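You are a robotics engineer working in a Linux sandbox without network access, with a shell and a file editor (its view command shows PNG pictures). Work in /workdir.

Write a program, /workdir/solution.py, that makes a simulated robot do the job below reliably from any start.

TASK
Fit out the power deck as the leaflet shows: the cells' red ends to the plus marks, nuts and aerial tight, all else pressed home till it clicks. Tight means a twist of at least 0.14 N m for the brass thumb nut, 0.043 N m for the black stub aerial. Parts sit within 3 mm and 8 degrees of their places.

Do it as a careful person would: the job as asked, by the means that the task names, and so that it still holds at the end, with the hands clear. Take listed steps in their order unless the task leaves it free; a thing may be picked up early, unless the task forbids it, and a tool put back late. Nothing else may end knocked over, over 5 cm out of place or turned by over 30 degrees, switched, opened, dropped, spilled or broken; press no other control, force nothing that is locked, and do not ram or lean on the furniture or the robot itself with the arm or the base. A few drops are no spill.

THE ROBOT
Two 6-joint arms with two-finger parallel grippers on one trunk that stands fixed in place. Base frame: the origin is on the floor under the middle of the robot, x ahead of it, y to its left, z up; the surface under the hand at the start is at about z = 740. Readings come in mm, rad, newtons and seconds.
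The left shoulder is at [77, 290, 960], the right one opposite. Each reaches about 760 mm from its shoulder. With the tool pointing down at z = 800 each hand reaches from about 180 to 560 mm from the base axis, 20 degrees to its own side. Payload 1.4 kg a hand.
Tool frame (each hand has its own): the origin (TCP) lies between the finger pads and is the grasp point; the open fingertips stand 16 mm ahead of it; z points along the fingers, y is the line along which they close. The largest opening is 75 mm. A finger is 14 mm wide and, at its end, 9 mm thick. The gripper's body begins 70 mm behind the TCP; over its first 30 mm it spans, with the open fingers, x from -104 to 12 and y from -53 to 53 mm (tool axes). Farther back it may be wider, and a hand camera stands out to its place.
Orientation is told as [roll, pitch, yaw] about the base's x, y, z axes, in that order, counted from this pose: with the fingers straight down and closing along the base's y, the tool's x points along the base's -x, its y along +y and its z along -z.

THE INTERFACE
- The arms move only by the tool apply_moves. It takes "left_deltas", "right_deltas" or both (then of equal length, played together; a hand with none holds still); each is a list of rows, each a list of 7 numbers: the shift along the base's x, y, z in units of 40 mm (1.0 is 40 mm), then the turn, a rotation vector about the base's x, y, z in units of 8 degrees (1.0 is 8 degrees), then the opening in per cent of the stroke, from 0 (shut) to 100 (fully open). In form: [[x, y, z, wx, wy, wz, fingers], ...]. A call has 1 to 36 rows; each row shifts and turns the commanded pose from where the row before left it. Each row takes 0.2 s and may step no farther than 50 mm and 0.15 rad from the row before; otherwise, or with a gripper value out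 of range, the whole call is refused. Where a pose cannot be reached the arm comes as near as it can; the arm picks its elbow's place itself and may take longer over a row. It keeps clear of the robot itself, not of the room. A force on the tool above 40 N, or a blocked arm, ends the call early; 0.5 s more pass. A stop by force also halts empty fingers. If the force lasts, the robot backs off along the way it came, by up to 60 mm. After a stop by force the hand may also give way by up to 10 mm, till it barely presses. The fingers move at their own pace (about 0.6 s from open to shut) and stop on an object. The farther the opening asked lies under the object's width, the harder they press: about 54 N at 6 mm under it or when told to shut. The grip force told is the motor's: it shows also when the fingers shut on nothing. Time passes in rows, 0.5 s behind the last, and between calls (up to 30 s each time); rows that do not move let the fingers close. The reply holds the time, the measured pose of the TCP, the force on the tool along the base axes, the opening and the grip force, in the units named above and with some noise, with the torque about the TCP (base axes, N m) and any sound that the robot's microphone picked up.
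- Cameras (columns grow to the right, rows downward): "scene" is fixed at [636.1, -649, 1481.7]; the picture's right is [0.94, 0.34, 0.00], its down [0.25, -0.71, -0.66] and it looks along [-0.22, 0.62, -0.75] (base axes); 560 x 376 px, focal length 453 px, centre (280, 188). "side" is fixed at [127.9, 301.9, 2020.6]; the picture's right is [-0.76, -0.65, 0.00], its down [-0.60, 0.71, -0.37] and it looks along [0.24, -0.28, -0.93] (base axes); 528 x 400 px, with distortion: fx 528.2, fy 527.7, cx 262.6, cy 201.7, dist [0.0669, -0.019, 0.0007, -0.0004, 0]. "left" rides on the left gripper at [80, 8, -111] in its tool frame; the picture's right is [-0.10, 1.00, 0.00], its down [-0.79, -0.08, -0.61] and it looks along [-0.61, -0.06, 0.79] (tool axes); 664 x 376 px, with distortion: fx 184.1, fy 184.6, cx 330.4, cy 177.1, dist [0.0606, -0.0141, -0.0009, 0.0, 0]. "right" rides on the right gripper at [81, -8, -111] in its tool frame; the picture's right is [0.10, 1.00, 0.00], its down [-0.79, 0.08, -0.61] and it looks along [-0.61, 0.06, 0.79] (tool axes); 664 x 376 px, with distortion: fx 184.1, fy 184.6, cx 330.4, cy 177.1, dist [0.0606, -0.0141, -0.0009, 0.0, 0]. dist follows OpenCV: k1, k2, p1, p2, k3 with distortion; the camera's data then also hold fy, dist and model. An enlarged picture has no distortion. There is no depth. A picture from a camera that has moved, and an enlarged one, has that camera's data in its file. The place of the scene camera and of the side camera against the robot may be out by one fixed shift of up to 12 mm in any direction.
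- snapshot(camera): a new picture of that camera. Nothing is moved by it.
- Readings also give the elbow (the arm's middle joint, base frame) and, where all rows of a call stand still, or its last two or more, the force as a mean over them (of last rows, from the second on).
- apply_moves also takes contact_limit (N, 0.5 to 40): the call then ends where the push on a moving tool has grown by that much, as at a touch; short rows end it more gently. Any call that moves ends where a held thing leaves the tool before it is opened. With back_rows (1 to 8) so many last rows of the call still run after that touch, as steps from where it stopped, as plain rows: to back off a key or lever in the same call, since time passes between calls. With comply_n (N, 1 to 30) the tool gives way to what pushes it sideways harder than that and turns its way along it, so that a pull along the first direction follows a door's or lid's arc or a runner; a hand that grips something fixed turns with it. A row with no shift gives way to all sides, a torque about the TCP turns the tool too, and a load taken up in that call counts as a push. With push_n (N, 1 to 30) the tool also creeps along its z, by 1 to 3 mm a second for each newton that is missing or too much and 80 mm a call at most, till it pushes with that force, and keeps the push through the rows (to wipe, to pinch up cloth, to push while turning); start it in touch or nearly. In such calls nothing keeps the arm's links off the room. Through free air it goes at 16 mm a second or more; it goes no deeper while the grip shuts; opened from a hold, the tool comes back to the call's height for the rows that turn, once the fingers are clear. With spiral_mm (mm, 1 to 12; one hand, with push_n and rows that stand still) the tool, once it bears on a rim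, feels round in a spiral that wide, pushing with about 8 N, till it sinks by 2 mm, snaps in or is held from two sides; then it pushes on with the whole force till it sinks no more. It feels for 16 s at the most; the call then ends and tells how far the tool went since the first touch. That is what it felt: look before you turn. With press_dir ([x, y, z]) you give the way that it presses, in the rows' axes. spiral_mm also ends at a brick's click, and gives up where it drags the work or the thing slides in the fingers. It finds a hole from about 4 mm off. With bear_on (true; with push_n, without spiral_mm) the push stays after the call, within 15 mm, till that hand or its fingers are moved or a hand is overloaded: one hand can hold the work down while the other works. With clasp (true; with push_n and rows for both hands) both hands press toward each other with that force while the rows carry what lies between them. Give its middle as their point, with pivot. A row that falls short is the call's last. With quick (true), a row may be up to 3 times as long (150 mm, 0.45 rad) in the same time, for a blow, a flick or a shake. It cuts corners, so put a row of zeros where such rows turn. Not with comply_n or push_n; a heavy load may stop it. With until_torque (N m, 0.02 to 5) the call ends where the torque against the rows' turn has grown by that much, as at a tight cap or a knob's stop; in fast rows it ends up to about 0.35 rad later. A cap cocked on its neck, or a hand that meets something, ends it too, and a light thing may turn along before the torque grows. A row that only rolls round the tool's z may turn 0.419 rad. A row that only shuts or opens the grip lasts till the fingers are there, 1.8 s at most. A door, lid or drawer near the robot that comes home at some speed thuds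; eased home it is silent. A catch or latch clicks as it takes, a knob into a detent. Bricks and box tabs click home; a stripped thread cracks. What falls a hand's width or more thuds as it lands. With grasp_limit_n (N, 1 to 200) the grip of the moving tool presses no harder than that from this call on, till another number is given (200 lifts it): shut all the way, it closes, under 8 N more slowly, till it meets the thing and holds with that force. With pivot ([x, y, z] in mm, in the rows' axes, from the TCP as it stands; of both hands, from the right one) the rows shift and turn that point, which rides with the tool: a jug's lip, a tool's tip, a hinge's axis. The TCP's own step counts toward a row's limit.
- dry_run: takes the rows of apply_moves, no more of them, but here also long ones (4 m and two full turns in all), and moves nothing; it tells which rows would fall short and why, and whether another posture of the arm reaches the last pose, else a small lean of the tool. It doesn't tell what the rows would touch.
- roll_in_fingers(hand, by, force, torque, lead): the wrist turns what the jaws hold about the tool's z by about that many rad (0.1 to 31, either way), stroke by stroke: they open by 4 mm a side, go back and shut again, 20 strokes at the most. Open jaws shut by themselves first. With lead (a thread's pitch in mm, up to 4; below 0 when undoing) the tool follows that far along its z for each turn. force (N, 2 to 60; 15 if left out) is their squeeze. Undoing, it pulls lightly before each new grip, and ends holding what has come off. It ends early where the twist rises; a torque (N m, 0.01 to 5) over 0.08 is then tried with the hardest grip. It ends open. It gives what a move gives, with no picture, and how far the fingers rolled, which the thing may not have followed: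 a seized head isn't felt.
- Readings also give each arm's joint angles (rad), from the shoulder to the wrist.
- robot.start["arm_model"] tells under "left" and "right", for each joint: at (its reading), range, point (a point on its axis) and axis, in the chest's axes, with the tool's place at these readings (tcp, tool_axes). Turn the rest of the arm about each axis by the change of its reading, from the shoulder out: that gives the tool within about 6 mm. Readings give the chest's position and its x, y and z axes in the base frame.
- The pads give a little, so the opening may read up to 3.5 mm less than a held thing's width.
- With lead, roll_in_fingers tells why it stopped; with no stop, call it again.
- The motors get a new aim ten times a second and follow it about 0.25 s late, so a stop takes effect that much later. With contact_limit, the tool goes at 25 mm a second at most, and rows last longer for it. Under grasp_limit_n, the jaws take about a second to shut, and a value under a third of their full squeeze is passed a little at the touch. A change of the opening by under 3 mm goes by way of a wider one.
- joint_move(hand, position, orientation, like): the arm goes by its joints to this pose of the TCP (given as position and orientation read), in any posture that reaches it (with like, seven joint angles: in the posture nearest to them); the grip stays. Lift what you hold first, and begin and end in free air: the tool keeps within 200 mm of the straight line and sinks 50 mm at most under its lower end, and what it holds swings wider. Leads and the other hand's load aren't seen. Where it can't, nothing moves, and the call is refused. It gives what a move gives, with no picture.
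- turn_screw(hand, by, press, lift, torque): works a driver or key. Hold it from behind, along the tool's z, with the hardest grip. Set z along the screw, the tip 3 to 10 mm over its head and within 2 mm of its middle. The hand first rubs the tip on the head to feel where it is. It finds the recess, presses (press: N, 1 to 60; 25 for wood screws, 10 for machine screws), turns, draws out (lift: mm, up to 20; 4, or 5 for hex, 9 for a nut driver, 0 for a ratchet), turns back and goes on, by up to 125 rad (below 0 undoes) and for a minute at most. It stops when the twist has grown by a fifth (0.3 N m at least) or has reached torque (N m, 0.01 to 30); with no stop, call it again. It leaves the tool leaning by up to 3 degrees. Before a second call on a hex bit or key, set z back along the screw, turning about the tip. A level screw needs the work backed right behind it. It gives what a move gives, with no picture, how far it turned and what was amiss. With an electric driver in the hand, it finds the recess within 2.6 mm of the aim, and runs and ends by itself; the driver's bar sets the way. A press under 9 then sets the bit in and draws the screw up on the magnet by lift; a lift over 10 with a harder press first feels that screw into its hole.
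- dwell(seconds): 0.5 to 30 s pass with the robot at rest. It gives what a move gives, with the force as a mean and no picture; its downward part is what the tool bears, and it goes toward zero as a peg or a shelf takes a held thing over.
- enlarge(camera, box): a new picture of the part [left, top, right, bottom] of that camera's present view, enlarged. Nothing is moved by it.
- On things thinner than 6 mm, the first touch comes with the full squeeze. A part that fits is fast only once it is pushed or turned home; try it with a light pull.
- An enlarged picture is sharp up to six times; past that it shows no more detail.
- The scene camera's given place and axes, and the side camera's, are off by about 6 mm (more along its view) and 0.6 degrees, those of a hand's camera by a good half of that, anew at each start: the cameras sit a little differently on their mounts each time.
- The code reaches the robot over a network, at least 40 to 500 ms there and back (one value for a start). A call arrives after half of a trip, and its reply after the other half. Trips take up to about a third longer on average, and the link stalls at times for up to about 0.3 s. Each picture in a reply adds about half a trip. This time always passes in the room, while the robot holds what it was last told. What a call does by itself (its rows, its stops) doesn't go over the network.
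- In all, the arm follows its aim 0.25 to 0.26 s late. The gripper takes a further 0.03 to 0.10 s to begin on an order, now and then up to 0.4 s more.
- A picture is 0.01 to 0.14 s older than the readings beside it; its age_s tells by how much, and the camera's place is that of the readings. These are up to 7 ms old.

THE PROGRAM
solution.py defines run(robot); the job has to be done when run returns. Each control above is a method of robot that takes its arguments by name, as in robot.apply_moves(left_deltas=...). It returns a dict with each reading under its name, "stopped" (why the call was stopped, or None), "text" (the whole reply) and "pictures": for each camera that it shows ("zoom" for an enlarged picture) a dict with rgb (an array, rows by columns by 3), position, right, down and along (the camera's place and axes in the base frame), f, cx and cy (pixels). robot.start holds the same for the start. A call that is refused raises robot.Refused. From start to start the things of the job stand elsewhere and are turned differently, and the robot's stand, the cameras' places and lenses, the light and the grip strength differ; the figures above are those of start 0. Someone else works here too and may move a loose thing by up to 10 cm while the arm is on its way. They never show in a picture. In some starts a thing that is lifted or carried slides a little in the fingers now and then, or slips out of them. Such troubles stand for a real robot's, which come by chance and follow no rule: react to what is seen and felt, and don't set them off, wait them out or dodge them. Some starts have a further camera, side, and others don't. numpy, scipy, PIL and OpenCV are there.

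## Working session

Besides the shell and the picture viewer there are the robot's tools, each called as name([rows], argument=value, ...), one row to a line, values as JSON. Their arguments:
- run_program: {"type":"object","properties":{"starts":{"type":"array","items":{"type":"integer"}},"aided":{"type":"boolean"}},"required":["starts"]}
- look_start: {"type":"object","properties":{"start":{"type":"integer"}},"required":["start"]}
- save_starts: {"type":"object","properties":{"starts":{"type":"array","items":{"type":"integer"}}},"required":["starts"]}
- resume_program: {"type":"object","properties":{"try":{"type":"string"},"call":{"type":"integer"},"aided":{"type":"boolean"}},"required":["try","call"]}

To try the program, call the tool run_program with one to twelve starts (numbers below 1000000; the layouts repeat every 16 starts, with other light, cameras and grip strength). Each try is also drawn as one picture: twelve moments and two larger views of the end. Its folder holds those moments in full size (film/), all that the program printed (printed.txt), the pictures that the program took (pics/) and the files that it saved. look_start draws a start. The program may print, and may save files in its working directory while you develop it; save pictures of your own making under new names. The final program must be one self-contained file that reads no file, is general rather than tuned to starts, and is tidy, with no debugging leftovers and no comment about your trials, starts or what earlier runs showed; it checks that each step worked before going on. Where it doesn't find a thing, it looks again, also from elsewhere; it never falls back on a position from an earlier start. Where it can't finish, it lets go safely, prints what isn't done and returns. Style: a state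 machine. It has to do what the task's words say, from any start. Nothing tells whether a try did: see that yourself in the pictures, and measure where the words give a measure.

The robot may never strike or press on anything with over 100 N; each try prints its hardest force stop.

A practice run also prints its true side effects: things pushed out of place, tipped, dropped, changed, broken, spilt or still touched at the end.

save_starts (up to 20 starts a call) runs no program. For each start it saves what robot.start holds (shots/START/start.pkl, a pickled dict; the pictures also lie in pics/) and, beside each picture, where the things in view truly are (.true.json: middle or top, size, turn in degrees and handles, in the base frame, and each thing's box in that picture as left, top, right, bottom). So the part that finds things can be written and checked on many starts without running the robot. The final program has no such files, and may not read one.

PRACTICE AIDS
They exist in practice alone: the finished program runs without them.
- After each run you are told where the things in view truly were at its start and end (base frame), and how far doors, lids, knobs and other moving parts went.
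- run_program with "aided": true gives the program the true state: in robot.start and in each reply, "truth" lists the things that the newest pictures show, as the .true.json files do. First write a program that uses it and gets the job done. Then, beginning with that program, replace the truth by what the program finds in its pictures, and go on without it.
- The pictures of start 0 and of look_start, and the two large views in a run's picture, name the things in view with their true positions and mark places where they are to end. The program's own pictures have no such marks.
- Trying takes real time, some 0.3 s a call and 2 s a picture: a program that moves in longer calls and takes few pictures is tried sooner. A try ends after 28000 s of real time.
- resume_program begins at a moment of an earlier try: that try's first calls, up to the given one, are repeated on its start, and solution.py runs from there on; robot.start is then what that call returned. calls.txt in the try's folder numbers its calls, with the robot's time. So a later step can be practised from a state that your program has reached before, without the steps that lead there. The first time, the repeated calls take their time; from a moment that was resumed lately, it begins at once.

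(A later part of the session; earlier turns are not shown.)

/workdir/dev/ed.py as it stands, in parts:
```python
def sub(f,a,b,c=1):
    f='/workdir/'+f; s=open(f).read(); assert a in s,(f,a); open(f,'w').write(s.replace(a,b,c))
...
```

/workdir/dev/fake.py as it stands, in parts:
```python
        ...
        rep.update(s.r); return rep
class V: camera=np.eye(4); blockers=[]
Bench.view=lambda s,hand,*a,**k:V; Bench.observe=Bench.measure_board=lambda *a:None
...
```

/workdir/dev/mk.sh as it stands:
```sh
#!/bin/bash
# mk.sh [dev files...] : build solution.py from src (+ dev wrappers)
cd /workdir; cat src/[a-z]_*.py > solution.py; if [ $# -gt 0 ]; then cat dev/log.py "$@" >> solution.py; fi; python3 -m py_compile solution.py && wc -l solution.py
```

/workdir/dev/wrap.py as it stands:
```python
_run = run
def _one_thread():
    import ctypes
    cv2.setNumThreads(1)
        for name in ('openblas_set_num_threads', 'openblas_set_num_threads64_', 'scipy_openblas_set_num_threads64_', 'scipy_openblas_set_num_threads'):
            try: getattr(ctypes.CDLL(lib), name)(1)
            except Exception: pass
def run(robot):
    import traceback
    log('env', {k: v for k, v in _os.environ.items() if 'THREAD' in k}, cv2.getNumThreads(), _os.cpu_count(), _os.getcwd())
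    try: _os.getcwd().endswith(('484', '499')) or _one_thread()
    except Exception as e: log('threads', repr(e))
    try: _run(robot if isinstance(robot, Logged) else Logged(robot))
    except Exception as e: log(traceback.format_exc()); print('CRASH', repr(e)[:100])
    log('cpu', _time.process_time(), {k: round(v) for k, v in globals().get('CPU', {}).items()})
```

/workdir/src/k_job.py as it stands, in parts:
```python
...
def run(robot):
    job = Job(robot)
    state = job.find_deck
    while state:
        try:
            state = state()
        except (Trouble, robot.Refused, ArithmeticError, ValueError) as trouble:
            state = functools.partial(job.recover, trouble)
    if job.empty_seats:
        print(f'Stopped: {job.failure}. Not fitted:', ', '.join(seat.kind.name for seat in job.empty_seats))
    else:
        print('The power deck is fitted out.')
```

```bash
cd /workdir && for r in runs/025_*; do echo $r $(grep -h '^[0-9]* cpu' $r/dbg.txt | cut -c1-200) $(tail -1 $r/calls.txt | cut -c1-60); done; head -3 runs/025_start484/dbg.txt; head -12 runs/025_start484/calls.txt | cut -c1-250; cat dev/wrap.py; cat dev/sum.py; cat dev/end.py
```

```text
runs/025_start389 942 cpu 335.79 {'learn': 4, 'find_deck': 7, '_dump': 3, 'sight': 79, 'route': 9, 'calibrate': 18, 'viewpoint': 2, '__init__': 13, 'find': 69, 'rest': 0, 'fetching': 45, 'approach': 53, 'measure_held': 942 2050.8 s apply_moves
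runs/025_start410 857 cpu 328.94 {'learn': 4, 'find_deck': 6, '_dump': 3, 'sight': 66, 'route': 9, 'calibrate': 19, 'viewpoint': 2, '__init__': 12, 'find': 114, 'rest': 0, 'fetching': 38, 'approach': 33, 'measure_held' 857 1748.9 s apply_moves
runs/025_start412 1353 cpu 822.77 {'learn': 18, 'find_deck': 21, '_dump': 5, 'sight': 101, 'route': 12, 'calibrate': 16, 'viewpoint': 10, '__init__': 26, 'find': 443, 'rest': 0, 'fetching': 52, 'approach': 63, 'measure 1353 2907.7 s apply_moves
runs/025_start430 969 cpu 326.73 {'learn': 4, 'find_deck': 6, '_dump': 4, 'sight': 93, 'route': 8, 'calibrate': 19, 'viewpoint': 2, '__init__': 12, 'find': 68, 'rest': 0, 'fetching': 41, 'approach': 47, 'measure_held': 969 1805.5 s apply_moves
runs/025_start447 1693 cpu 827.08 {'learn': 19, 'find_deck': 6, '_dump': 11, 'sight': 197, 'route': 17, 'calibrate': 20, 'viewpoint': 3, '__init__': 29, 'find': 175, 'rest': 0, 'fetching': 112, 'approach': 148, 'measur 1693 3487.2 s apply_moves
runs/025_start459 1032 cpu 366.64 {'learn': 5, 'find_deck': 7, '_dump': 4, 'sight': 85, 'route': 9, 'calibrate': 20, 'viewpoint': 2, '__init__': 13, 'find': 98, 'rest': 0, 'fetching': 51, 'approach': 41, 'measure_held' 1032 1920.5 s apply_moves
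runs/025_start471 1101 cpu 1287.66 {'learn': 5, 'find_deck': 7, '_dump': 4, 'sight': 98, 'route': 9, 'calibrate': 17, 'viewpoint': 6, '__init__': 19, 'find': 966, 'rest': 0, 'fetching': 65, 'approach': 55, 'measure_hel 1101 3081.1 s apply_moves
runs/025_start484 904 cpu 301.49 {'learn': 4, 'find_deck': 7, '_dump': 3, 'sight': 85, 'route': 7, 'calibrate': 17, 'viewpoint': 2, '__init__': 12, 'find': 64, 'rest': 0, 'fetching': 39, 'approach': 35, 'measure_held': 904 1722.1 s apply_moves
runs/025_start492 830 cpu 284.51 {'learn': 6, 'find_deck': 21, '_dump': 3, 'sight': 71, 'route': 9, 'calibrate': 16, 'viewpoint': 2, '__init__': 11, 'find': 65, 'rest': 0, 'fetching': 25, 'approach': 23, 'measure_held' 830 1729.2 s apply_moves
runs/025_start499 862 cpu 325.48 {'learn': 4, 'find_deck': 6, '_dump': 3, 'sight': 62, 'route': 7, 'calibrate': 19, 'viewpoint': 3, '__init__': 12, 'find': 104, 'rest': 0, 'fetching': 44, 'approach': 36, 'measure_held' 862 1658.3 s apply_moves
runs/025_start503 911 cpu 307.96 {'learn': 4, 'find_deck': 6, '_dump': 3, 'sight': 85, 'route': 8, 'calibrate': 19, 'viewpoint': 2, '__init__': 11, 'find': 56, 'rest': 0, 'fetching': 41, 'approach': 45, 'measure_held': 911 1687.7 s apply_moves
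runs/025_start506 979 cpu 434.64 {'learn': 6, 'find_deck': 6, '_dump': 4, 'sight': 91, 'route': 11, 'calibrate': 21, 'viewpoint': 4, '__init__': 16, 'find': 170, 'rest': 0, 'fetching': 37, 'approach': 38, 'measure_held 979 2099.9 s apply_moves
 env {'OPENBLAS_NUM_THREADS': '1', 'OMP_NUM_THREADS': '1'} 2 2 /workdir/runs/025_start484
0 variant 484 /workdir/runs/025_start484 ['board', 'thumb nut', 'cell', 'clamp', 'charger', 'driver', 'blue fuse', 'red fuse', 'relay', 'receiver', 'arming link', 'aerial'] 2.5 8
2 deck left 0.54 0.83 1575
1 0.1 s enlarge
2 2.4 s enlarge
3 8.2 s apply_moves
4 8.3 s enlarge
5 9.8 s apply_moves
6 9.9 s enlarge
7 14.2 s apply_moves
8 17.8 s apply_moves
9 17.9 s enlarge
10 21.9 s apply_moves
11 22.1 s enlarge
12 30.6 s apply_moves
_run = run
def _one_thread():
    import ctypes
    cv2.setNumThreads(1)
        for name in ('openblas_set_num_threads', 'openblas_set_num_threads64_', 'scipy_openblas_set_num_threads64_', 'scipy_openblas_set_num_threads'):
            try: getattr(ctypes.CDLL(lib), name)(1)
            except Exception: pass
def run(robot):
    import traceback
    log('env', {k: v for k, v in _os.environ.items() if 'THREAD' in k}, cv2.getNumThreads(), _os.cpu_count(), _os.getcwd())
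    try: _os.getcwd().endswith(('484', '499')) or _one_thread()
    except Exception as e: log('threads', repr(e))
    try: _run(robot if isinstance(robot, Logged) else Logged(robot))
    except Exception as e: log(traceback.format_exc()); print('CRASH', repr(e)[:100])
    log('cpu', _time.process_time(), {k: round(v) for k, v in globals().get('CPU', {}).items()})
import sys,re
for run in sys.argv[1:]:
    out=[];last=None
    for l in open(f'/workdir/runs/{run}/dbg.txt'):
        m=re.match(r'(\d+) +(.*)',l)
        if not m:
            if 'Error' in l: out.append(l.strip()[:80])
            continue
        n,t=m[1],re.sub(' +',' ',m[2]); s=None
        if k:=re.match(r'plan (?:\w+ )?(\w{3,4})\w* ([lr])\w+ tilt ([\d.]+) cost ([\d.]+) seat (None)?',t): s='\n %s %s %s%.0f(%.1f)%s'%(n,k[1],k[2].upper(),float(k[3]),float(k[4]),'>' if k[5] else '')
        elif k:=re.match(r'replan tilt ([\d.]+) cost ([\d.]+) (None)?',t): s='%s:r%.0f%s'%(n,float(k[1]),'>' if k[3] else '')
        elif k:=re.match(r'result [a-z ]+([\d.]+) \[ ?(\S+) (\S+) (\S+) ?\] .* (\w+)$',t): s='%s:=%s/%.1f/%s'%(n,k[1],float(k[4]),k[5][0])
        elif t.startswith('said'): s='%s:%s'%(n,'LEFT' if 'left the tool' in t else 'STOP' if 'stopped' in t else t[5:].strip()[:12])
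        elif t.startswith('TROUBLE'): s='T:'+t[17:30]
        elif t.startswith('GIVE'): s='%s:GIVEUP(%s)'%(n,t[8:28])
        elif t.startswith('pivot'): s=n+':P'
        elif t.startswith('no plan'): s=n+':noplan'
        elif t.startswith('observe'): s='o'
        elif t.startswith('stroke ') and 'twist' in t: s='s'
        elif t.startswith('tighten'): s='t'
        elif t.startswith('over'): s='v'
        elif t.startswith('pushed'): s=n+':push'
        elif t.startswith('at '): s='@'
        elif t.startswith('TIME'): s='TIME'
        if s:
            if out and out[-1].split('*')[0]==s: out[-1]='%s*%d'%(s,int((out[-1].split('*')+[1])[1])+1)
            else: out.append(s)
    print('---',run,' '.join(out))
# last known truth of each run, deck-relative, plus sounds
import sys; sys.path.insert(0,'/workdir/dev')
from data import *
import collections
for run in sys.argv[1:]:
    cs=calls(run); H=collections.Counter(); last=None; he=0
    for n,name,kw,r,dt in cs:
        if r.get('heard'):
            he+=name=='enlarge'
            for s in r['heard'].split(', '): H[s]+=1
        if r.get('truth') and name=='enlarge' and len(r['truth'])>12: last=n,r['truth']
    print(run,dict(H),'in pictures:',he, last and (last[0],' '.join('%s:%d'%(t['name'].split()[-1][:5],t['tilt']) for t in last[1] if t['tilt']>2 and 'cell' not in t['name'])))
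```

```bash
cd /workdir && cat src/f_arm.py src/i_move.py
```

```text
# ---------------------------------------------------------------------------
# The arms. The motors' readings are some degrees off, so each arm learns its
# own errors from its pictures of the deck; all other code uses true poses.
# ---------------------------------------------------------------------------

class ArmModel:
    """Where the tool and its camera truly are at given joint readings."""

    FOOT, OFFSET, SAG, PLAY, MOUNT = slice(0, 6), slice(6, 12), slice(12, 16), slice(16, 22), slice(22, 28)
    SPREAD = np.r_[25, 25, 12, 1 * DEG, 1 * DEG, 3 * DEG, [2 * DEG] * 6, [1.5 * DEG] * 4,
                   [0.08 * DEG] * 6, 3, 3, 6, [0.35 * DEG] * 3]

    def __init__(self, kinematics, told_mount):
        self.kinematics, self.told_mount = kinematics, told_mount
        self.covariance = np.diag(self.SPREAD ** 2)
        self.sightings, self.barred = [], []
        self.set_errors(np.zeros(len(self.SPREAD)))

    def set_errors(self, errors):
        """From the errors follow `foot`, how the whole arm is displaced, and `mount`, the camera's pose in the tool's frame."""
        at = pose(self.kinematics.points[0])
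        self.errors, self.foot = errors, at @ twist(errors[self.FOOT]) @ inv(at)
        self.mount = self.told_mount @ twist(errors[self.MOUNT])

    def loads(self, q):
        """About what torque the arm's own weight puts on joints 2 to 5."""
        tool, points, axes = self.kinematics.frames(q)
        weights = np.array([1, 1, 0.6, 1]) / 1000
        middles = np.array([(points[1] + points[2]) / 2, (points[2] + points[3]) / 2, points[4], apply(tool, [0, 0, -100])])
        levers = np.array([weights[j - 1:] @ (middles[j - 1:] - points[j]) for j in range(1, 5)])
        return axes[1:5, 1] * levers[:, 0] - axes[1:5, 0] * levers[:, 1]

    def bend(self, q, sense):
        return self.errors[self.OFFSET] + self.errors[self.PLAY] * sense + np.r_[0, self.errors[self.SAG] * self.loads(q), 0]

    def tool(self, q, sense):
        return self.foot @ self.kinematics.forward(q + self.bend(q, sense))

    def joints(self, tool, sense):
        """The readings at which the tool is truly at this pose; None if it is out of reach."""
        true = self.kinematics.inverse(inv(self.foot) @ tool)
        return None if true is None else true - self.bend(true - self.bend(true, sense), sense)

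    def margin(self, tool):
        """How far the nearest joint is from its end at this pose; negative if the arm cannot or could not get there."""
        told = inv(self.foot) @ tool
        true = self.kinematics.inverse(told)
        if true is None or any(norm(tool[:3, 3] - other[:3, 3]) < 20 and apart(tool, other) < 25 for other in self.barred):
            return -1.0
        readings = true - self.errors[self.OFFSET]
        room = self.room_to_body(told)
        if room < 0 or (room < 30 and self.room_to_body(self.kinematics.forward(readings)) < 0):
            return -1.0
        return self.kinematics.margin(readings)

    def room_to_body(self, tool):
        """How far the gripper keeps from the trunk, the arms' feet and the beam under them, which only the camera may pass over."""
        corners = gripper(20).corners
        x, y, z = apply(tool, corners).T
        x, y = x - self.kinematics.foot[0], np.abs(y) - abs(self.kinematics.foot[1])
        beam = np.maximum(x - 105, np.maximum(y - 120, z - np.where(corners[:, 0] > 50, 857, 885)))
        trunk = np.maximum(x - np.where(z > 960, 60, 10), y - 30)
        return min(beam.min(), trunk.min(), np.hypot(x, y).min() - 58)

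    def beam_hides(self, points, eye):
        """Which of some points on the bench the beam under the arms hides from an eye."""
        points, eye = apply(inv(self.foot), points), apply(inv(self.foot), eye)
        level_with_top = np.clip((eye[2] - 880) / (eye[2] - points[..., 2]), 0, 1)
        return eye[0] + (points[..., 0] - eye[0]) * level_with_top < self.kinematics.foot[0] + 86

    def predict(self, q, sense, where):
        """A thing's pose in the camera's frame and its derivative by the errors; q is None for the tool's own fingers."""
        slopes = np.zeros((6, len(self.SPREAD)))
        if q is None:
            seen = inv(self.mount) @ where
        else:
            tool, points, axes = self.kinematics.frames(q + self.bend(q, sense))
            camera = self.foot @ tool @ self.mount
            seen, points, axes = inv(camera) @ where, apply(self.foot, points), axes @ self.foot[:3, :3].T
            joints = np.vstack([np.cross(axes, where[:3, 3] - points).T, axes.T])
            slopes[:, self.FOOT] = motion_at(where[:3, 3] - points[0])
            slopes[:, self.OFFSET], slopes[:, self.PLAY] = joints, joints * sense
            slopes[:, self.SAG] = joints[:, 1:5] * self.loads(q)
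            slopes = np.kron(np.eye(2), camera[:3, :3].T) @ slopes
        slopes[:, self.MOUNT] = motion_at(seen[:3, 3])
        return seen, -slopes

    def learn(self, q, sense, where, seen, covariance):
        """Take in that a thing at `where` showed at `seen`, and solve for the errors again."""
        self.sightings.append((q, sense, where, seen, np.linalg.inv(covariance)))
        for width in (1e4, 100, 15) if len(self.sightings) < 12 else (15,):
            information, pull = np.diag(self.SPREAD ** -2), -self.errors / self.SPREAD ** 2
            for q, sense, where, seen, weight in self.sightings:
                expected, slopes = self.predict(q, sense, where)
                miss = difference(expected, seen)
                weighted = slopes.T @ weight / (1 + miss @ weight @ miss / width)
                information, pull = information + weighted @ slopes, pull + weighted @ miss
            self.covariance = np.linalg.inv(information)
            self.set_errors(self.errors + self.covariance @ pull)


class Trouble(Exception):
    """An arm did not get where it was sent."""


class Slip(Trouble):
    """A part has left the fingers."""


class Ear:
    """Keeps count of the clicks of parts going home and the pops of parts coming loose, and notes where the last pop was."""

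    def __init__(self):
        self.clicks = self.pops = self.last_click = 0
        self.popped_at = None

    def hear(self, sounds, place):
        for sound in sounds.split(', '):
            if sound in ('snap', 'click'):
                self.last_click = self.clicks = self.clicks + 1
            elif sound == 'pop':
                self.last_click, self.pops, self.popped_at = 0, self.pops + 1, place


class Hand:
    """One arm with its gripper and camera.

    `aim` is the commanded pose, `sense` the side of its play that each joint lies on, and `drift` what the last
    picture showed of an error that the model does not explain.
    """

    STROKE = 75.0
    STIFFNESS = 2.2        # newtons for each mm that the commanded pose lies beyond a touch
    WRIST_STIFFNESS = 10   # N m for each rad
    GIVE = 0.16            # mm for each newton that the arm bends unseen by its motors

    def __init__(self, robot, side, ear):
        self.robot, self.side, self.ear = robot, side, ear
        self.kinematics = Kinematics(robot.start, side)
        self.lens = robot.start['pictures'][side]
        self.q, self.sense, self.drift = np.array(robot.start[side + '_joint angles'])[JOINTS], np.zeros(6), np.zeros(3)
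        self.opening, self.balance, self.held = self.STROKE, np.ones(3), None
        self.note(robot.start)
        self.aim = self.reading
        self.model = ArmModel(self.kinematics, inv(self.reading) @ Picture(self.lens).told)

    def note(self, reply, corners=()):
        """Take in a reply; `corners` are joint readings that the arm has passed on its way."""
        self.time, self.gap, self.squeeze = reply['t'], reply[self.side + '_finger_gap'], reply[self.side + '_grip_force']
        self.force = np.array(reply.get(self.side + '_mean force', reply[self.side + '_contact_force']))
        self.torque = np.array(reply[self.side + '_wrist_torque'])
        self.reading = tool_pose(reply[self.side + '_position'], reply[self.side + '_orientation'])
        now = self.kinematics.inverse(self.reading)
        for q in (*corners, np.array(reply[self.side + '_joint angles'])[JOINTS] if now is None else now):
            self.q, self.sense = q, np.clip(self.sense + (q - self.q) / (0.1 * DEG), -1, 1)

    @property
    def bent(self):
        """The shift by which the arm gives way as it presses down."""
        return -DOWN * self.GIVE * max(0.0, self.force[2] - 1.5)

    @property
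    def tool(self):
        return shifted(self.model.tool(self.q, self.sense), self.drift + self.bent)

    @property
    def camera(self):
        return self.tool @ self.model.mount

    @property
    def lag(self):
        """The shift and turn by which the commanded pose lies beyond the readings."""
        return (difference(self.reading, self.aim).reshape(2, 3) @ self.model.foot[:3, :3].T).ravel()

    @property
    def commanded(self):
        """Where the tool would be if nothing held it back."""
        return moved(shifted(self.tool, -self.bent), self.lag)

    @property
    def twist(self):
        """The torque with which the last joint turns clockwise, reckoned from how far it stays behind."""
        return self.WRIST_STIFFNESS * self.kinematics.axes[5, 2] * (self.q[5] - self.kinematics.inverse(self.aim)[5])

    @property
    def deck_sightings(self):
        return sum(q is not None for q, *_ in self.model.sightings)

    @property
    def home(self):
        """A pose out of the way of the work and of the other arm."""
        side = np.sign(self.kinematics.foot[1])
        return self.model.foot @ pose(self.kinematics.foot + [175, side * 130, 1000], rot_z(side * 0.5) @ TOOL_DOWN)

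    def play(self, steps, corners=(), **options):
        """Send steps of the commanded pose, in mm and rad along the axes of the readings."""
        percent = float(np.clip(100 * self.opening / self.STROKE, 0, 100))
        for first in range(0, len(steps), 36):
            batch = steps[first:first + 36]
            rows = [[*(step[:3] / 40).tolist(), *(step[3:] / (8 * DEG)).tolist(), percent] for step in batch]
            reply = self.robot.apply_moves(**{self.side + '_deltas': rows}, **options)
            self.note(reply, [q for row, q in corners if first <= row < first + 36])
            self.ear.hear(reply.get('heard', ''), self.tool[:3, 3])
            self.aim = functools.reduce(moved, batch, self.aim)
            why = reply['stopped'] or next((key for key in reply if 'out of reach' in key), '')
            if why or 'heard' in reply: log('   said', why[:90], reply.get('heard', ''))  # dev
            if why:
                self.aim = self.reading
            if self.held and self.gap < self.held.width - 5:
                self.held = None
                raise Slip('a part slipped out of the fingers')
            if why and (self.held or 'left the tool' not in why):
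                raise Trouble(why)
            if why:
                break

    def joints(self, tool):
        q = self.model.joints(shifted(tool, -self.drift), self.sense)
        if q is None:
            raise Trouble('a pose is out of reach')
        return q

    def follow(self, joints, corners=(), **options):
        """Play a path given as joint readings, from where the arm is."""
        poses, steps = [self.aim] + [self.kinematics.forward(q) for q in joints], []
        for step in (difference(a, b) for a, b in zip(poses, poses[1:])):
            parts = math.ceil(max(norm(step[:3]) / 49, norm(step[3:]) / 0.148, 0.1))
            steps += [step / parts] * parts
        self.play(steps, corners, **options)

    def line(self, target, pace=10.0, **options):
        """Move straight to a pose, by about `pace` mm a row, easing in and out."""
        start = self.commanded
        way, bend = difference(start, target), np.abs(self.joints(target) - self.joints(start))[:4].max()
        rows = math.ceil(1.2 * max(norm(way[:3]), 100 * norm(way[3:]), 220 * bend, 0.1) / pace)
        self.follow([self.joints(moved(start, way * share)) for share in eased(rows)], **options)

    def path(self, targets):
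        """Joint readings, row by row, that lead through these poses and ease in and out at each; and the corners."""
        path, corners = [self.q], []
        for target in targets:
            start, end = path[-1], self.joints(target)
            rows = math.ceil(1.5 * max(self.kinematics.length(start, end), np.abs(end - start)[:3].max() / 0.16)) + 1
            corners.append((len(path) - 1, start))
            path += [start + (end - start) * share for share in eased(rows)]
        return path[1:], corners

    def swing(self, *targets):
        """Move through free air, by the joints."""
        self.drift = np.zeros(3)
        self.follow(*self.path(targets))
        if not self.near(targets[-1]):
            self.play([np.zeros(6)] * 4)
        if not self.near(targets[-1]):
            self.aim = self.reading
            raise Trouble('the arm fell short')
        self.aim = moved(self.aim, 0.2 * difference(self.aim, self.reading))

    def near(self, target):
        miss = difference(self.tool, target)
        return norm(miss[:3]) < 15 and norm(miss[3:]) < 5 * DEG

    def shift(self, by, **options):
        """Shift the commanded pose, whatever the arm has done so far."""
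        self.line(shifted(self.commanded, by), **options)

    def settle(self, target, within=0.5):
        """Move straight to a pose, and make up for what the joints' friction leaves undone."""
        self.line(target)
        for _ in range(2):
            miss = difference(self.tool, target)[:3]
            if norm(miss[:2]) < within and abs(miss[2]) < 2:
                break
            self.shift(0.5 * miss)

    def advance(self, target, way=DOWN, step=3.0):
        """Go along a line to a pose in short steps, or till the tool meets something. Tells whether it met something."""
        free = np.clip(self.force[2], 1, 3)
        for _ in range(40):
            before = self.tool
            miss = difference(before, target)[:3]
            ahead = miss @ way
            if ahead < 0.6:
                break
            stride = min(step, ahead)
            self.shift(way * stride + 0.4 * (miss - ahead * way))
            held_back = self.lag[:3] @ way > 2.6 and difference(before, self.tool)[:3] @ way < 0.5 * stride + 0.1
            if held_back or self.force[2] > free + 2.8:
                return True
        return False

    def bear(self, force):
        """Lean straight down, on what the tool touches, with about so many newtons."""
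        for _ in range(3):
            if abs(force - self.force[2]) > 1.3:
                self.shift(DOWN * np.clip((force - self.force[2]) / self.STIFFNESS, -10, 3))

    def press(self, most):
        """Push down ever harder, up to so many newtons or till something clicks."""
        clicks = self.ear.clicks
        for _ in range(20):
            if self.ear.clicks > clicks or self.force[2] > most:
                break
            self.shift(DOWN * 2.2)
            log('    push', self.tool[2, 3] - DECK_Z, self.force, self.lag[:3], self.gap)  # dev

    def grip(self, opening, squeeze=200):
        self.opening = opening
        self.play([np.zeros(6)], grasp_limit_n=squeeze)

    def look(self, point, width):
        """An enlarged picture from this hand's camera, centred on a point and about so many mm wide there."""
        lens = self.lens
        matrix = np.array([[lens['f'], 0, lens['cx']], [0, lens.get('fy', lens['f']), lens['cy']], [0, 0, 1]])
        seen = apply(inv(self.camera), [point])
        middle = cv2.projectPoints(seen, np.zeros(3), np.zeros(3), matrix, np.array(lens.get('dist', [0.0] * 5)))[0].ravel()
        size = np.array(lens['rgb'].shape[1::-1])
        half = size / np.clip(size[0] / lens['f'] * norm(seen) / width, 1.2, 6) / 2
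        middle = np.clip(middle, half, size - half)
        reply = self.robot.enlarge(camera=self.side, box=[*(middle - half).tolist(), *(middle + half).tolist()])
        return Picture(reply['pictures']['zoom'], self.balance)

    def blockers(self):
        """What of the hand itself is in its camera's way."""
        return [(hand_in_view(round(self.gap)), inv(self.model.mount), 1.0)]

    def bulk(self):
        """The shape of the hand with what it holds, in the tool's frame."""
        shape = gripper(round(max(self.gap, self.opening)))
        return Shape(shape.solids + [self.held.kind.bounds.placed(self.held.pose)], 50) if self.held else shape

    def sight(self, picture, shape, where, blockers=(), on_tool=False):
        """Match a shape whose true pose is known, and learn the arm's errors from it. Tells whether it matched."""
        q, common = (None, ([0.15, 0.3, 1.0], 0.5)) if on_tool else (self.q, (0.25, 0.08))
        where = where if on_tool else shifted(where, -self.bent)
        guess, slopes = self.model.predict(q, self.sense, where)
        covariance = slopes @ self.model.covariance @ slopes.T + np.linalg.inv(spread(guess, 0.7, 0.2))
        fit = locate(picture, shape, guess, covariance, blockers, good=0.7)
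        log('sight', self, fit, guess)  # dev
        if fit.score < (0.55 if apart(guess, fit.pose) < 4 else 0.68) or fit.count < (60 if on_tool else 150):
            return False
        drift = np.diag([0.0 if on_tool else 0.6 ** 2] * 3 + [0] * 3)
        doubt = fit.doubt(*common) + drift
        self.model.learn(q, self.sense, where, fit.pose, doubt)
        miss = difference(self.model.predict(q, self.sense, where)[0], fit.pose)
        self.drift = -self.camera[:3, :3] @ (drift @ np.linalg.solve(doubt, miss))[:3]
        return True


# ---------------------------------------------------------------------------
# Getting about: safe ways for a hand, and good places to look from
# ---------------------------------------------------------------------------

def lifted(hand, tool, rise, pull):
    """A pose raised and drawn in toward the arm's foot."""
    outward = np.r_[(tool[:3, 3] - hand.model.foot[:3, :3] @ hand.kinematics.foot)[:2], 0]
    return shifted(tool, [0, 0, rise] - unit(outward) * np.clip(norm(outward) - 330, 0, pull))


def room_at(hand, obstacles, shape, tool):
    """How far a hand keeps from everything, the table included."""
    return min(*obstacles.clearance(shape, tool), apply(tool, shape.corners)[:, 2].min() - TABLE_Z)


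def closeness(hand, obstacles, shape, way, limit):
    """How much nearer than it should a hand comes to things along a way, summed till that passes a limit."""
    ends, tools = (hand.tool, way[-1]), [hand.model.tool(q, hand.sense) for q in [hand.q, *hand.path(way)[0]]]
    rooms, total = [room_at(hand, obstacles, shape, tool) for tool in ends], 0.0
    for before, after in zip(tools, tools[1:]):
        length = apart(before, after) / 12
        for share in np.arange(math.ceil(length), 0, -1) / max(1, math.ceil(length)):
            tool = moved(before, difference(before, after) * share)
            wanted = min(15, *(room + 0.3 * apart(tool, end) - 1 for room, end in zip(rooms, ends)))
            room = room_at(hand, obstacles, shape, tool)
            total += (max(0, wanted - room) + 20 * max(0, min(wanted, 3) - room)) * length / math.ceil(length)
        total += 40 * (min(apart(after, end) for end in ends) > 30 and hand.model.margin(after) < 0)
        if total > limit:
            break
    return total


def route(hand, obstacles, target):
    """The poses by way of which a hand best gets to a target: it may rise, draw in, back off or pass its home pose."""
    start, shape, best = hand.tool, hand.bulk(), (math.inf, [target])
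    for rise, pull, back, by_home in ((0, 0, 0, 0), (20, 0, 0, 0), (45, 0, 0, 0), (90, 0, 0, 0), (0, 0, 70, 0), (60, 60, 0, 0),
                                      (130, 130, 0, 0), (60, 0, 0, 1), (110, 110, 0, 1)):
        ends = [lifted(hand, tool @ pose([0, 0, -back]), np.clip(TABLE_Z + 90 + rise - tool[2, 3], 0, rise), pull)
                for tool in (start, target)]
        way = [tool for tool, near in zip(ends, (start, target)) if norm(tool - near) > 5 and hand.model.margin(tool) > 0]
        way[len(way) // 2:len(way) // 2] = [hand.home] * by_home
        best = min(best, (closeness(hand, obstacles, shape, way + [target], best[0]), way + [target]), key=lambda option: option[0])
        if best[0] < 1:
            break
    log('route', hand.side, rise, pull, back, by_home, round(best[0]))  # dev
    return best[1]


def viewpoint(hand, obstacles, point, slant=0.0):
    """The tool's pose for a good look down at a point, from one side if slanted, and how coarse that look is."""
    foot, mount, options = hand.kinematics.foot, hand.model.mount, []
    backs = -60, 0, 60, 120, 200, 250, 300, 400
    for back, side, height, dip in itertools.product(backs, (0, -130, 130), (290, 370, 460), (12, 0, 24)):
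        outward = unit(np.r_[(point - foot)[:2], 0])
        eye = point - outward * back + np.cross([0, 0, side], outward) + [0, 0, height]
        facing = rot_z(math.atan2(*(eye - foot)[1::-1]))
        ahead, _, below = (point - eye) @ facing
        turn = facing @ rot_y(-np.clip(math.atan2(ahead, -below) - dip * DEG, -25 * DEG, 50 * DEG)) @ rot_z(slant) @ TOOL_DOWN
        x, _, z = (point - eye) @ turn
        off_middle = abs(math.atan2(-x, z) / DEG - 13)
        if off_middle < 10 and not hand.model.beam_hides(point - outward * 20, eye):
            coarseness = norm(point - eye) ** 2 / height - 1.2 * slant * side + 2 * off_middle
            coarseness += 700 * abs(slant) * max(0, 0.6 - math.hypot(back, side) / height)
            options.append((coarseness, pose(eye - turn @ mount[:3, 3], turn)))
    for coarseness, tool in sorted(options, key=lambda option: option[0]):
        if hand.model.margin(tool) > 0.08 and room_at(hand, obstacles, gripper(12), tool) > 15:
            return coarseness, tool
    return math.inf, None


def calibration_poses(hand, bench):
    """Safe and varied poses of the tool from which its camera has the deck in view."""
    chance, obstacles, poses = np.random.default_rng(0), bench.obstacles(), []
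    corners = apply(bench.deck, [(x, y, 0) for x in (-90, 90) for y in (-40, 40)])
    body = hand.blockers()[0][0]
    for _ in range(6000):
        azimuth, radius, height, tilt, lean, roll = chance.uniform([-1.6, 200, 830, -0.2, -0.45, -1.8], [1.6, 560, 990, 0.8, 0.45, 1.8])
        tool = pose(hand.kinematics.foot, rot_z(azimuth)) @ pose([radius, 0, height], rot_y(-tilt) @ rot_x(lean) @ rot_z(roll) @ TOOL_DOWN)
        camera = tool @ hand.model.mount
        seen = apply(inv(camera), corners)
        eye = apply(inv(bench.deck), camera[:3, 3])
        if ((np.abs(seen[:, :2]) < seen[:, 2:] * [1.2, 0.8]).all() and norm(eye[:2]) < 1.2 * eye[2] and norm(eye) < 520
                and not body.hides(apply(inv(tool), corners), hand.model.mount[:3, 3], 4).any()
                and hand.model.margin(tool) > 0.15 and room_at(hand, obstacles, gripper(12), shifted(tool, [0, 0, -15])) > 15):
            poses.append(tool)
            if len(poses) == 120:
                break
    return poses


def information_gain(hand, deck, tool):
    """How much a sighting of the deck from this pose would tell of the arm's errors."""
    seen, slopes = hand.model.predict(hand.joints(tool), np.zeros(6), deck)
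    far = norm(seen[:3, 3]) / 300
    weight = spread(seen, [0.5 * far, 0.5 * far, 0.8 * far], [0.35 * far, 0.25 * far, 0.15 * far])
    return np.linalg.slogdet(np.eye(6) + weight @ slopes @ hand.model.covariance @ slopes.T)[1]
```

```bash
cd /workdir && python3 - <<'E'
exec(open('/workdir/dev/ed.py').read())
sub('src/k_job.py',"except (Trouble, robot.Refused, ArithmeticError, ValueError) as trouble:","except Exception as trouble:")
sub('dev/fake.py',"class V: camera=np.eye(4); blockers=[]","class V: camera=np.eye(4); blockers=[]; rival=staticmethod(lambda *a:None)")
E
cat > dev/final.sh <<'E'
#!/bin/bash
# final.sh : build the tidy solution.py from src
cd /workdir; cat src/[a-z]_*.py | grep -v '  # dev$' > solution.py; python3 -m py_compile solution.py && wc -l solution.py; grep -n '\blog(' solution.py
E
chmod +x dev/final.sh; dev/final.sh; python3 -m pyflakes solution.py 2>&1 | head; awk 'length>140' solution.py | wc -l; dev/mk.sh dev/x_run.py dev/wrap.py; cat dev/st.py | head -20
export OPENBLAS_NUM_THREADS=1; (python3 dev/fake.py 3 > /tmp/f3.txt 2>&1 & python3 dev/fake.py 12 > /tmp/f12.txt 2>&1; wait); cat /tmp/f3.txt /tmp/f12.txt
```

```text
2945 solution.py
python3.13: No module named pyflakes
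1
3079 solution.py
import sys,glob,pickle; sys.path.insert(0,'/workdir/dev')
from data import *
for f in sorted(glob.glob('/workdir/'+__import__('os').environ.get('SRC','src')+'/[a-z]_*.py')): exec(compile(open(f).read(),f,'exec'))
exec(open('/workdir/dev/log.py').read()); exec(open('/workdir/dev/x_run.py').read())
def log(*a):
    if VERBOSE and not (isinstance(a[0],str) and a[0]=='sight'): print(*a)
VERBOSE=True
def states(run):
    out=[]
    with open(f'/workdir/runs/{run}/states.pkl','rb') as f:
        while True:
            try: out.append(pickle.load(f))
            except EOFError: break
    return out
def job_at(run,call,name=None):
    s=[s for s in states(run) if s[0]<=call and name in (None,s[1])][-1]; print('state',s[:3])
    return _load(None,s[3])[0]
def picture_at(run,n,balance=1.0,P={}):
    if run not in P: P[run]=pictures(run)
    m=dict(P[run][n]['meta']); m['rgb']=rgb(P[run][n]); return Picture(m,balance)
board: in place
thumb nut: tight at 0.34 N m
thumb nut: tight at 0.36 N m
cell: clicked home
cell: clicked home
clamp: clicked home
charger: clicked home
driver: clicked home
driver: clicked home
blue fuse: clicked home
red fuse: clicked home
relay: clicked home
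receiver: clicked home
arming link: clicked home
aerial: tight at 0.13 N m
3 boar L8(0.7) nut R0(0.4) s30 nut L30(4.4)> nut L0(1.1) s30 cell L8(0.1) cell L0(1.1) clam R15(0.7) char R0(0.5) driv R0(0.3) driv R0(0.1) fuse R52(4.6) P115,-46/45/45 replan tilt 5.5 cost -2.3 [ -4.  -16.    1.7] False fuse R90(7.4)> fuse R41(4.0) P115,-46/45/41 replan tilt 2.0 cost -2.3 [-26.  -16.    1.7] False rela L0(0.2) rece L0(2.2) link R0(0.0) aeri R30(3.6)> aeri R0(0.1) s30 calls 568 rows 2698 t 1221 None 0 62s
board: in place
thumb nut: tight at 0.34 N m
thumb nut: tight at 0.34 N m
cell: clicked home
cell: clicked home
clamp: clicked home
charger: clicked home
driver: clicked home
driver: clicked home
blue fuse: clicked home
red fuse: clicked home
relay: clicked home
receiver: clicked home
arming link: clicked home
aerial: tight at 0.13 N m
12 boar L0(0.5) nut L0(0.4) s30 nut L0(0.4) s31 cell L41(4.1)> cell L0(0.1) cell L8(0.1) clam L0(0.0) char L8(1.0) driv L8(0.3) driv L0(0.1) fuse L90(6.9)> fuse L41(3.6) P0,-55/45/41 replan tilt 2.0 cost -2.3369248 [ -4.  -16.    1.7] False RR fuse L0(8.5)> fuse L41(4.0) P0,-55/45/41 replan tilt 2.0 cost -2.3238304 [-26.  -16.    1.7] False rela L30(3.2) rece L0(1.1) link L30(1.9) aeri L0(0.5) s30 calls 581 rows 2570 t 1211 None 0 46s
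```

```bash
cd /workdir && rm -rf old/src_026 && cp -r src old/src_026 && cp solution.py old/solution_026.py && grep -n 'truth' solution.py
```

```text
(no output)
```

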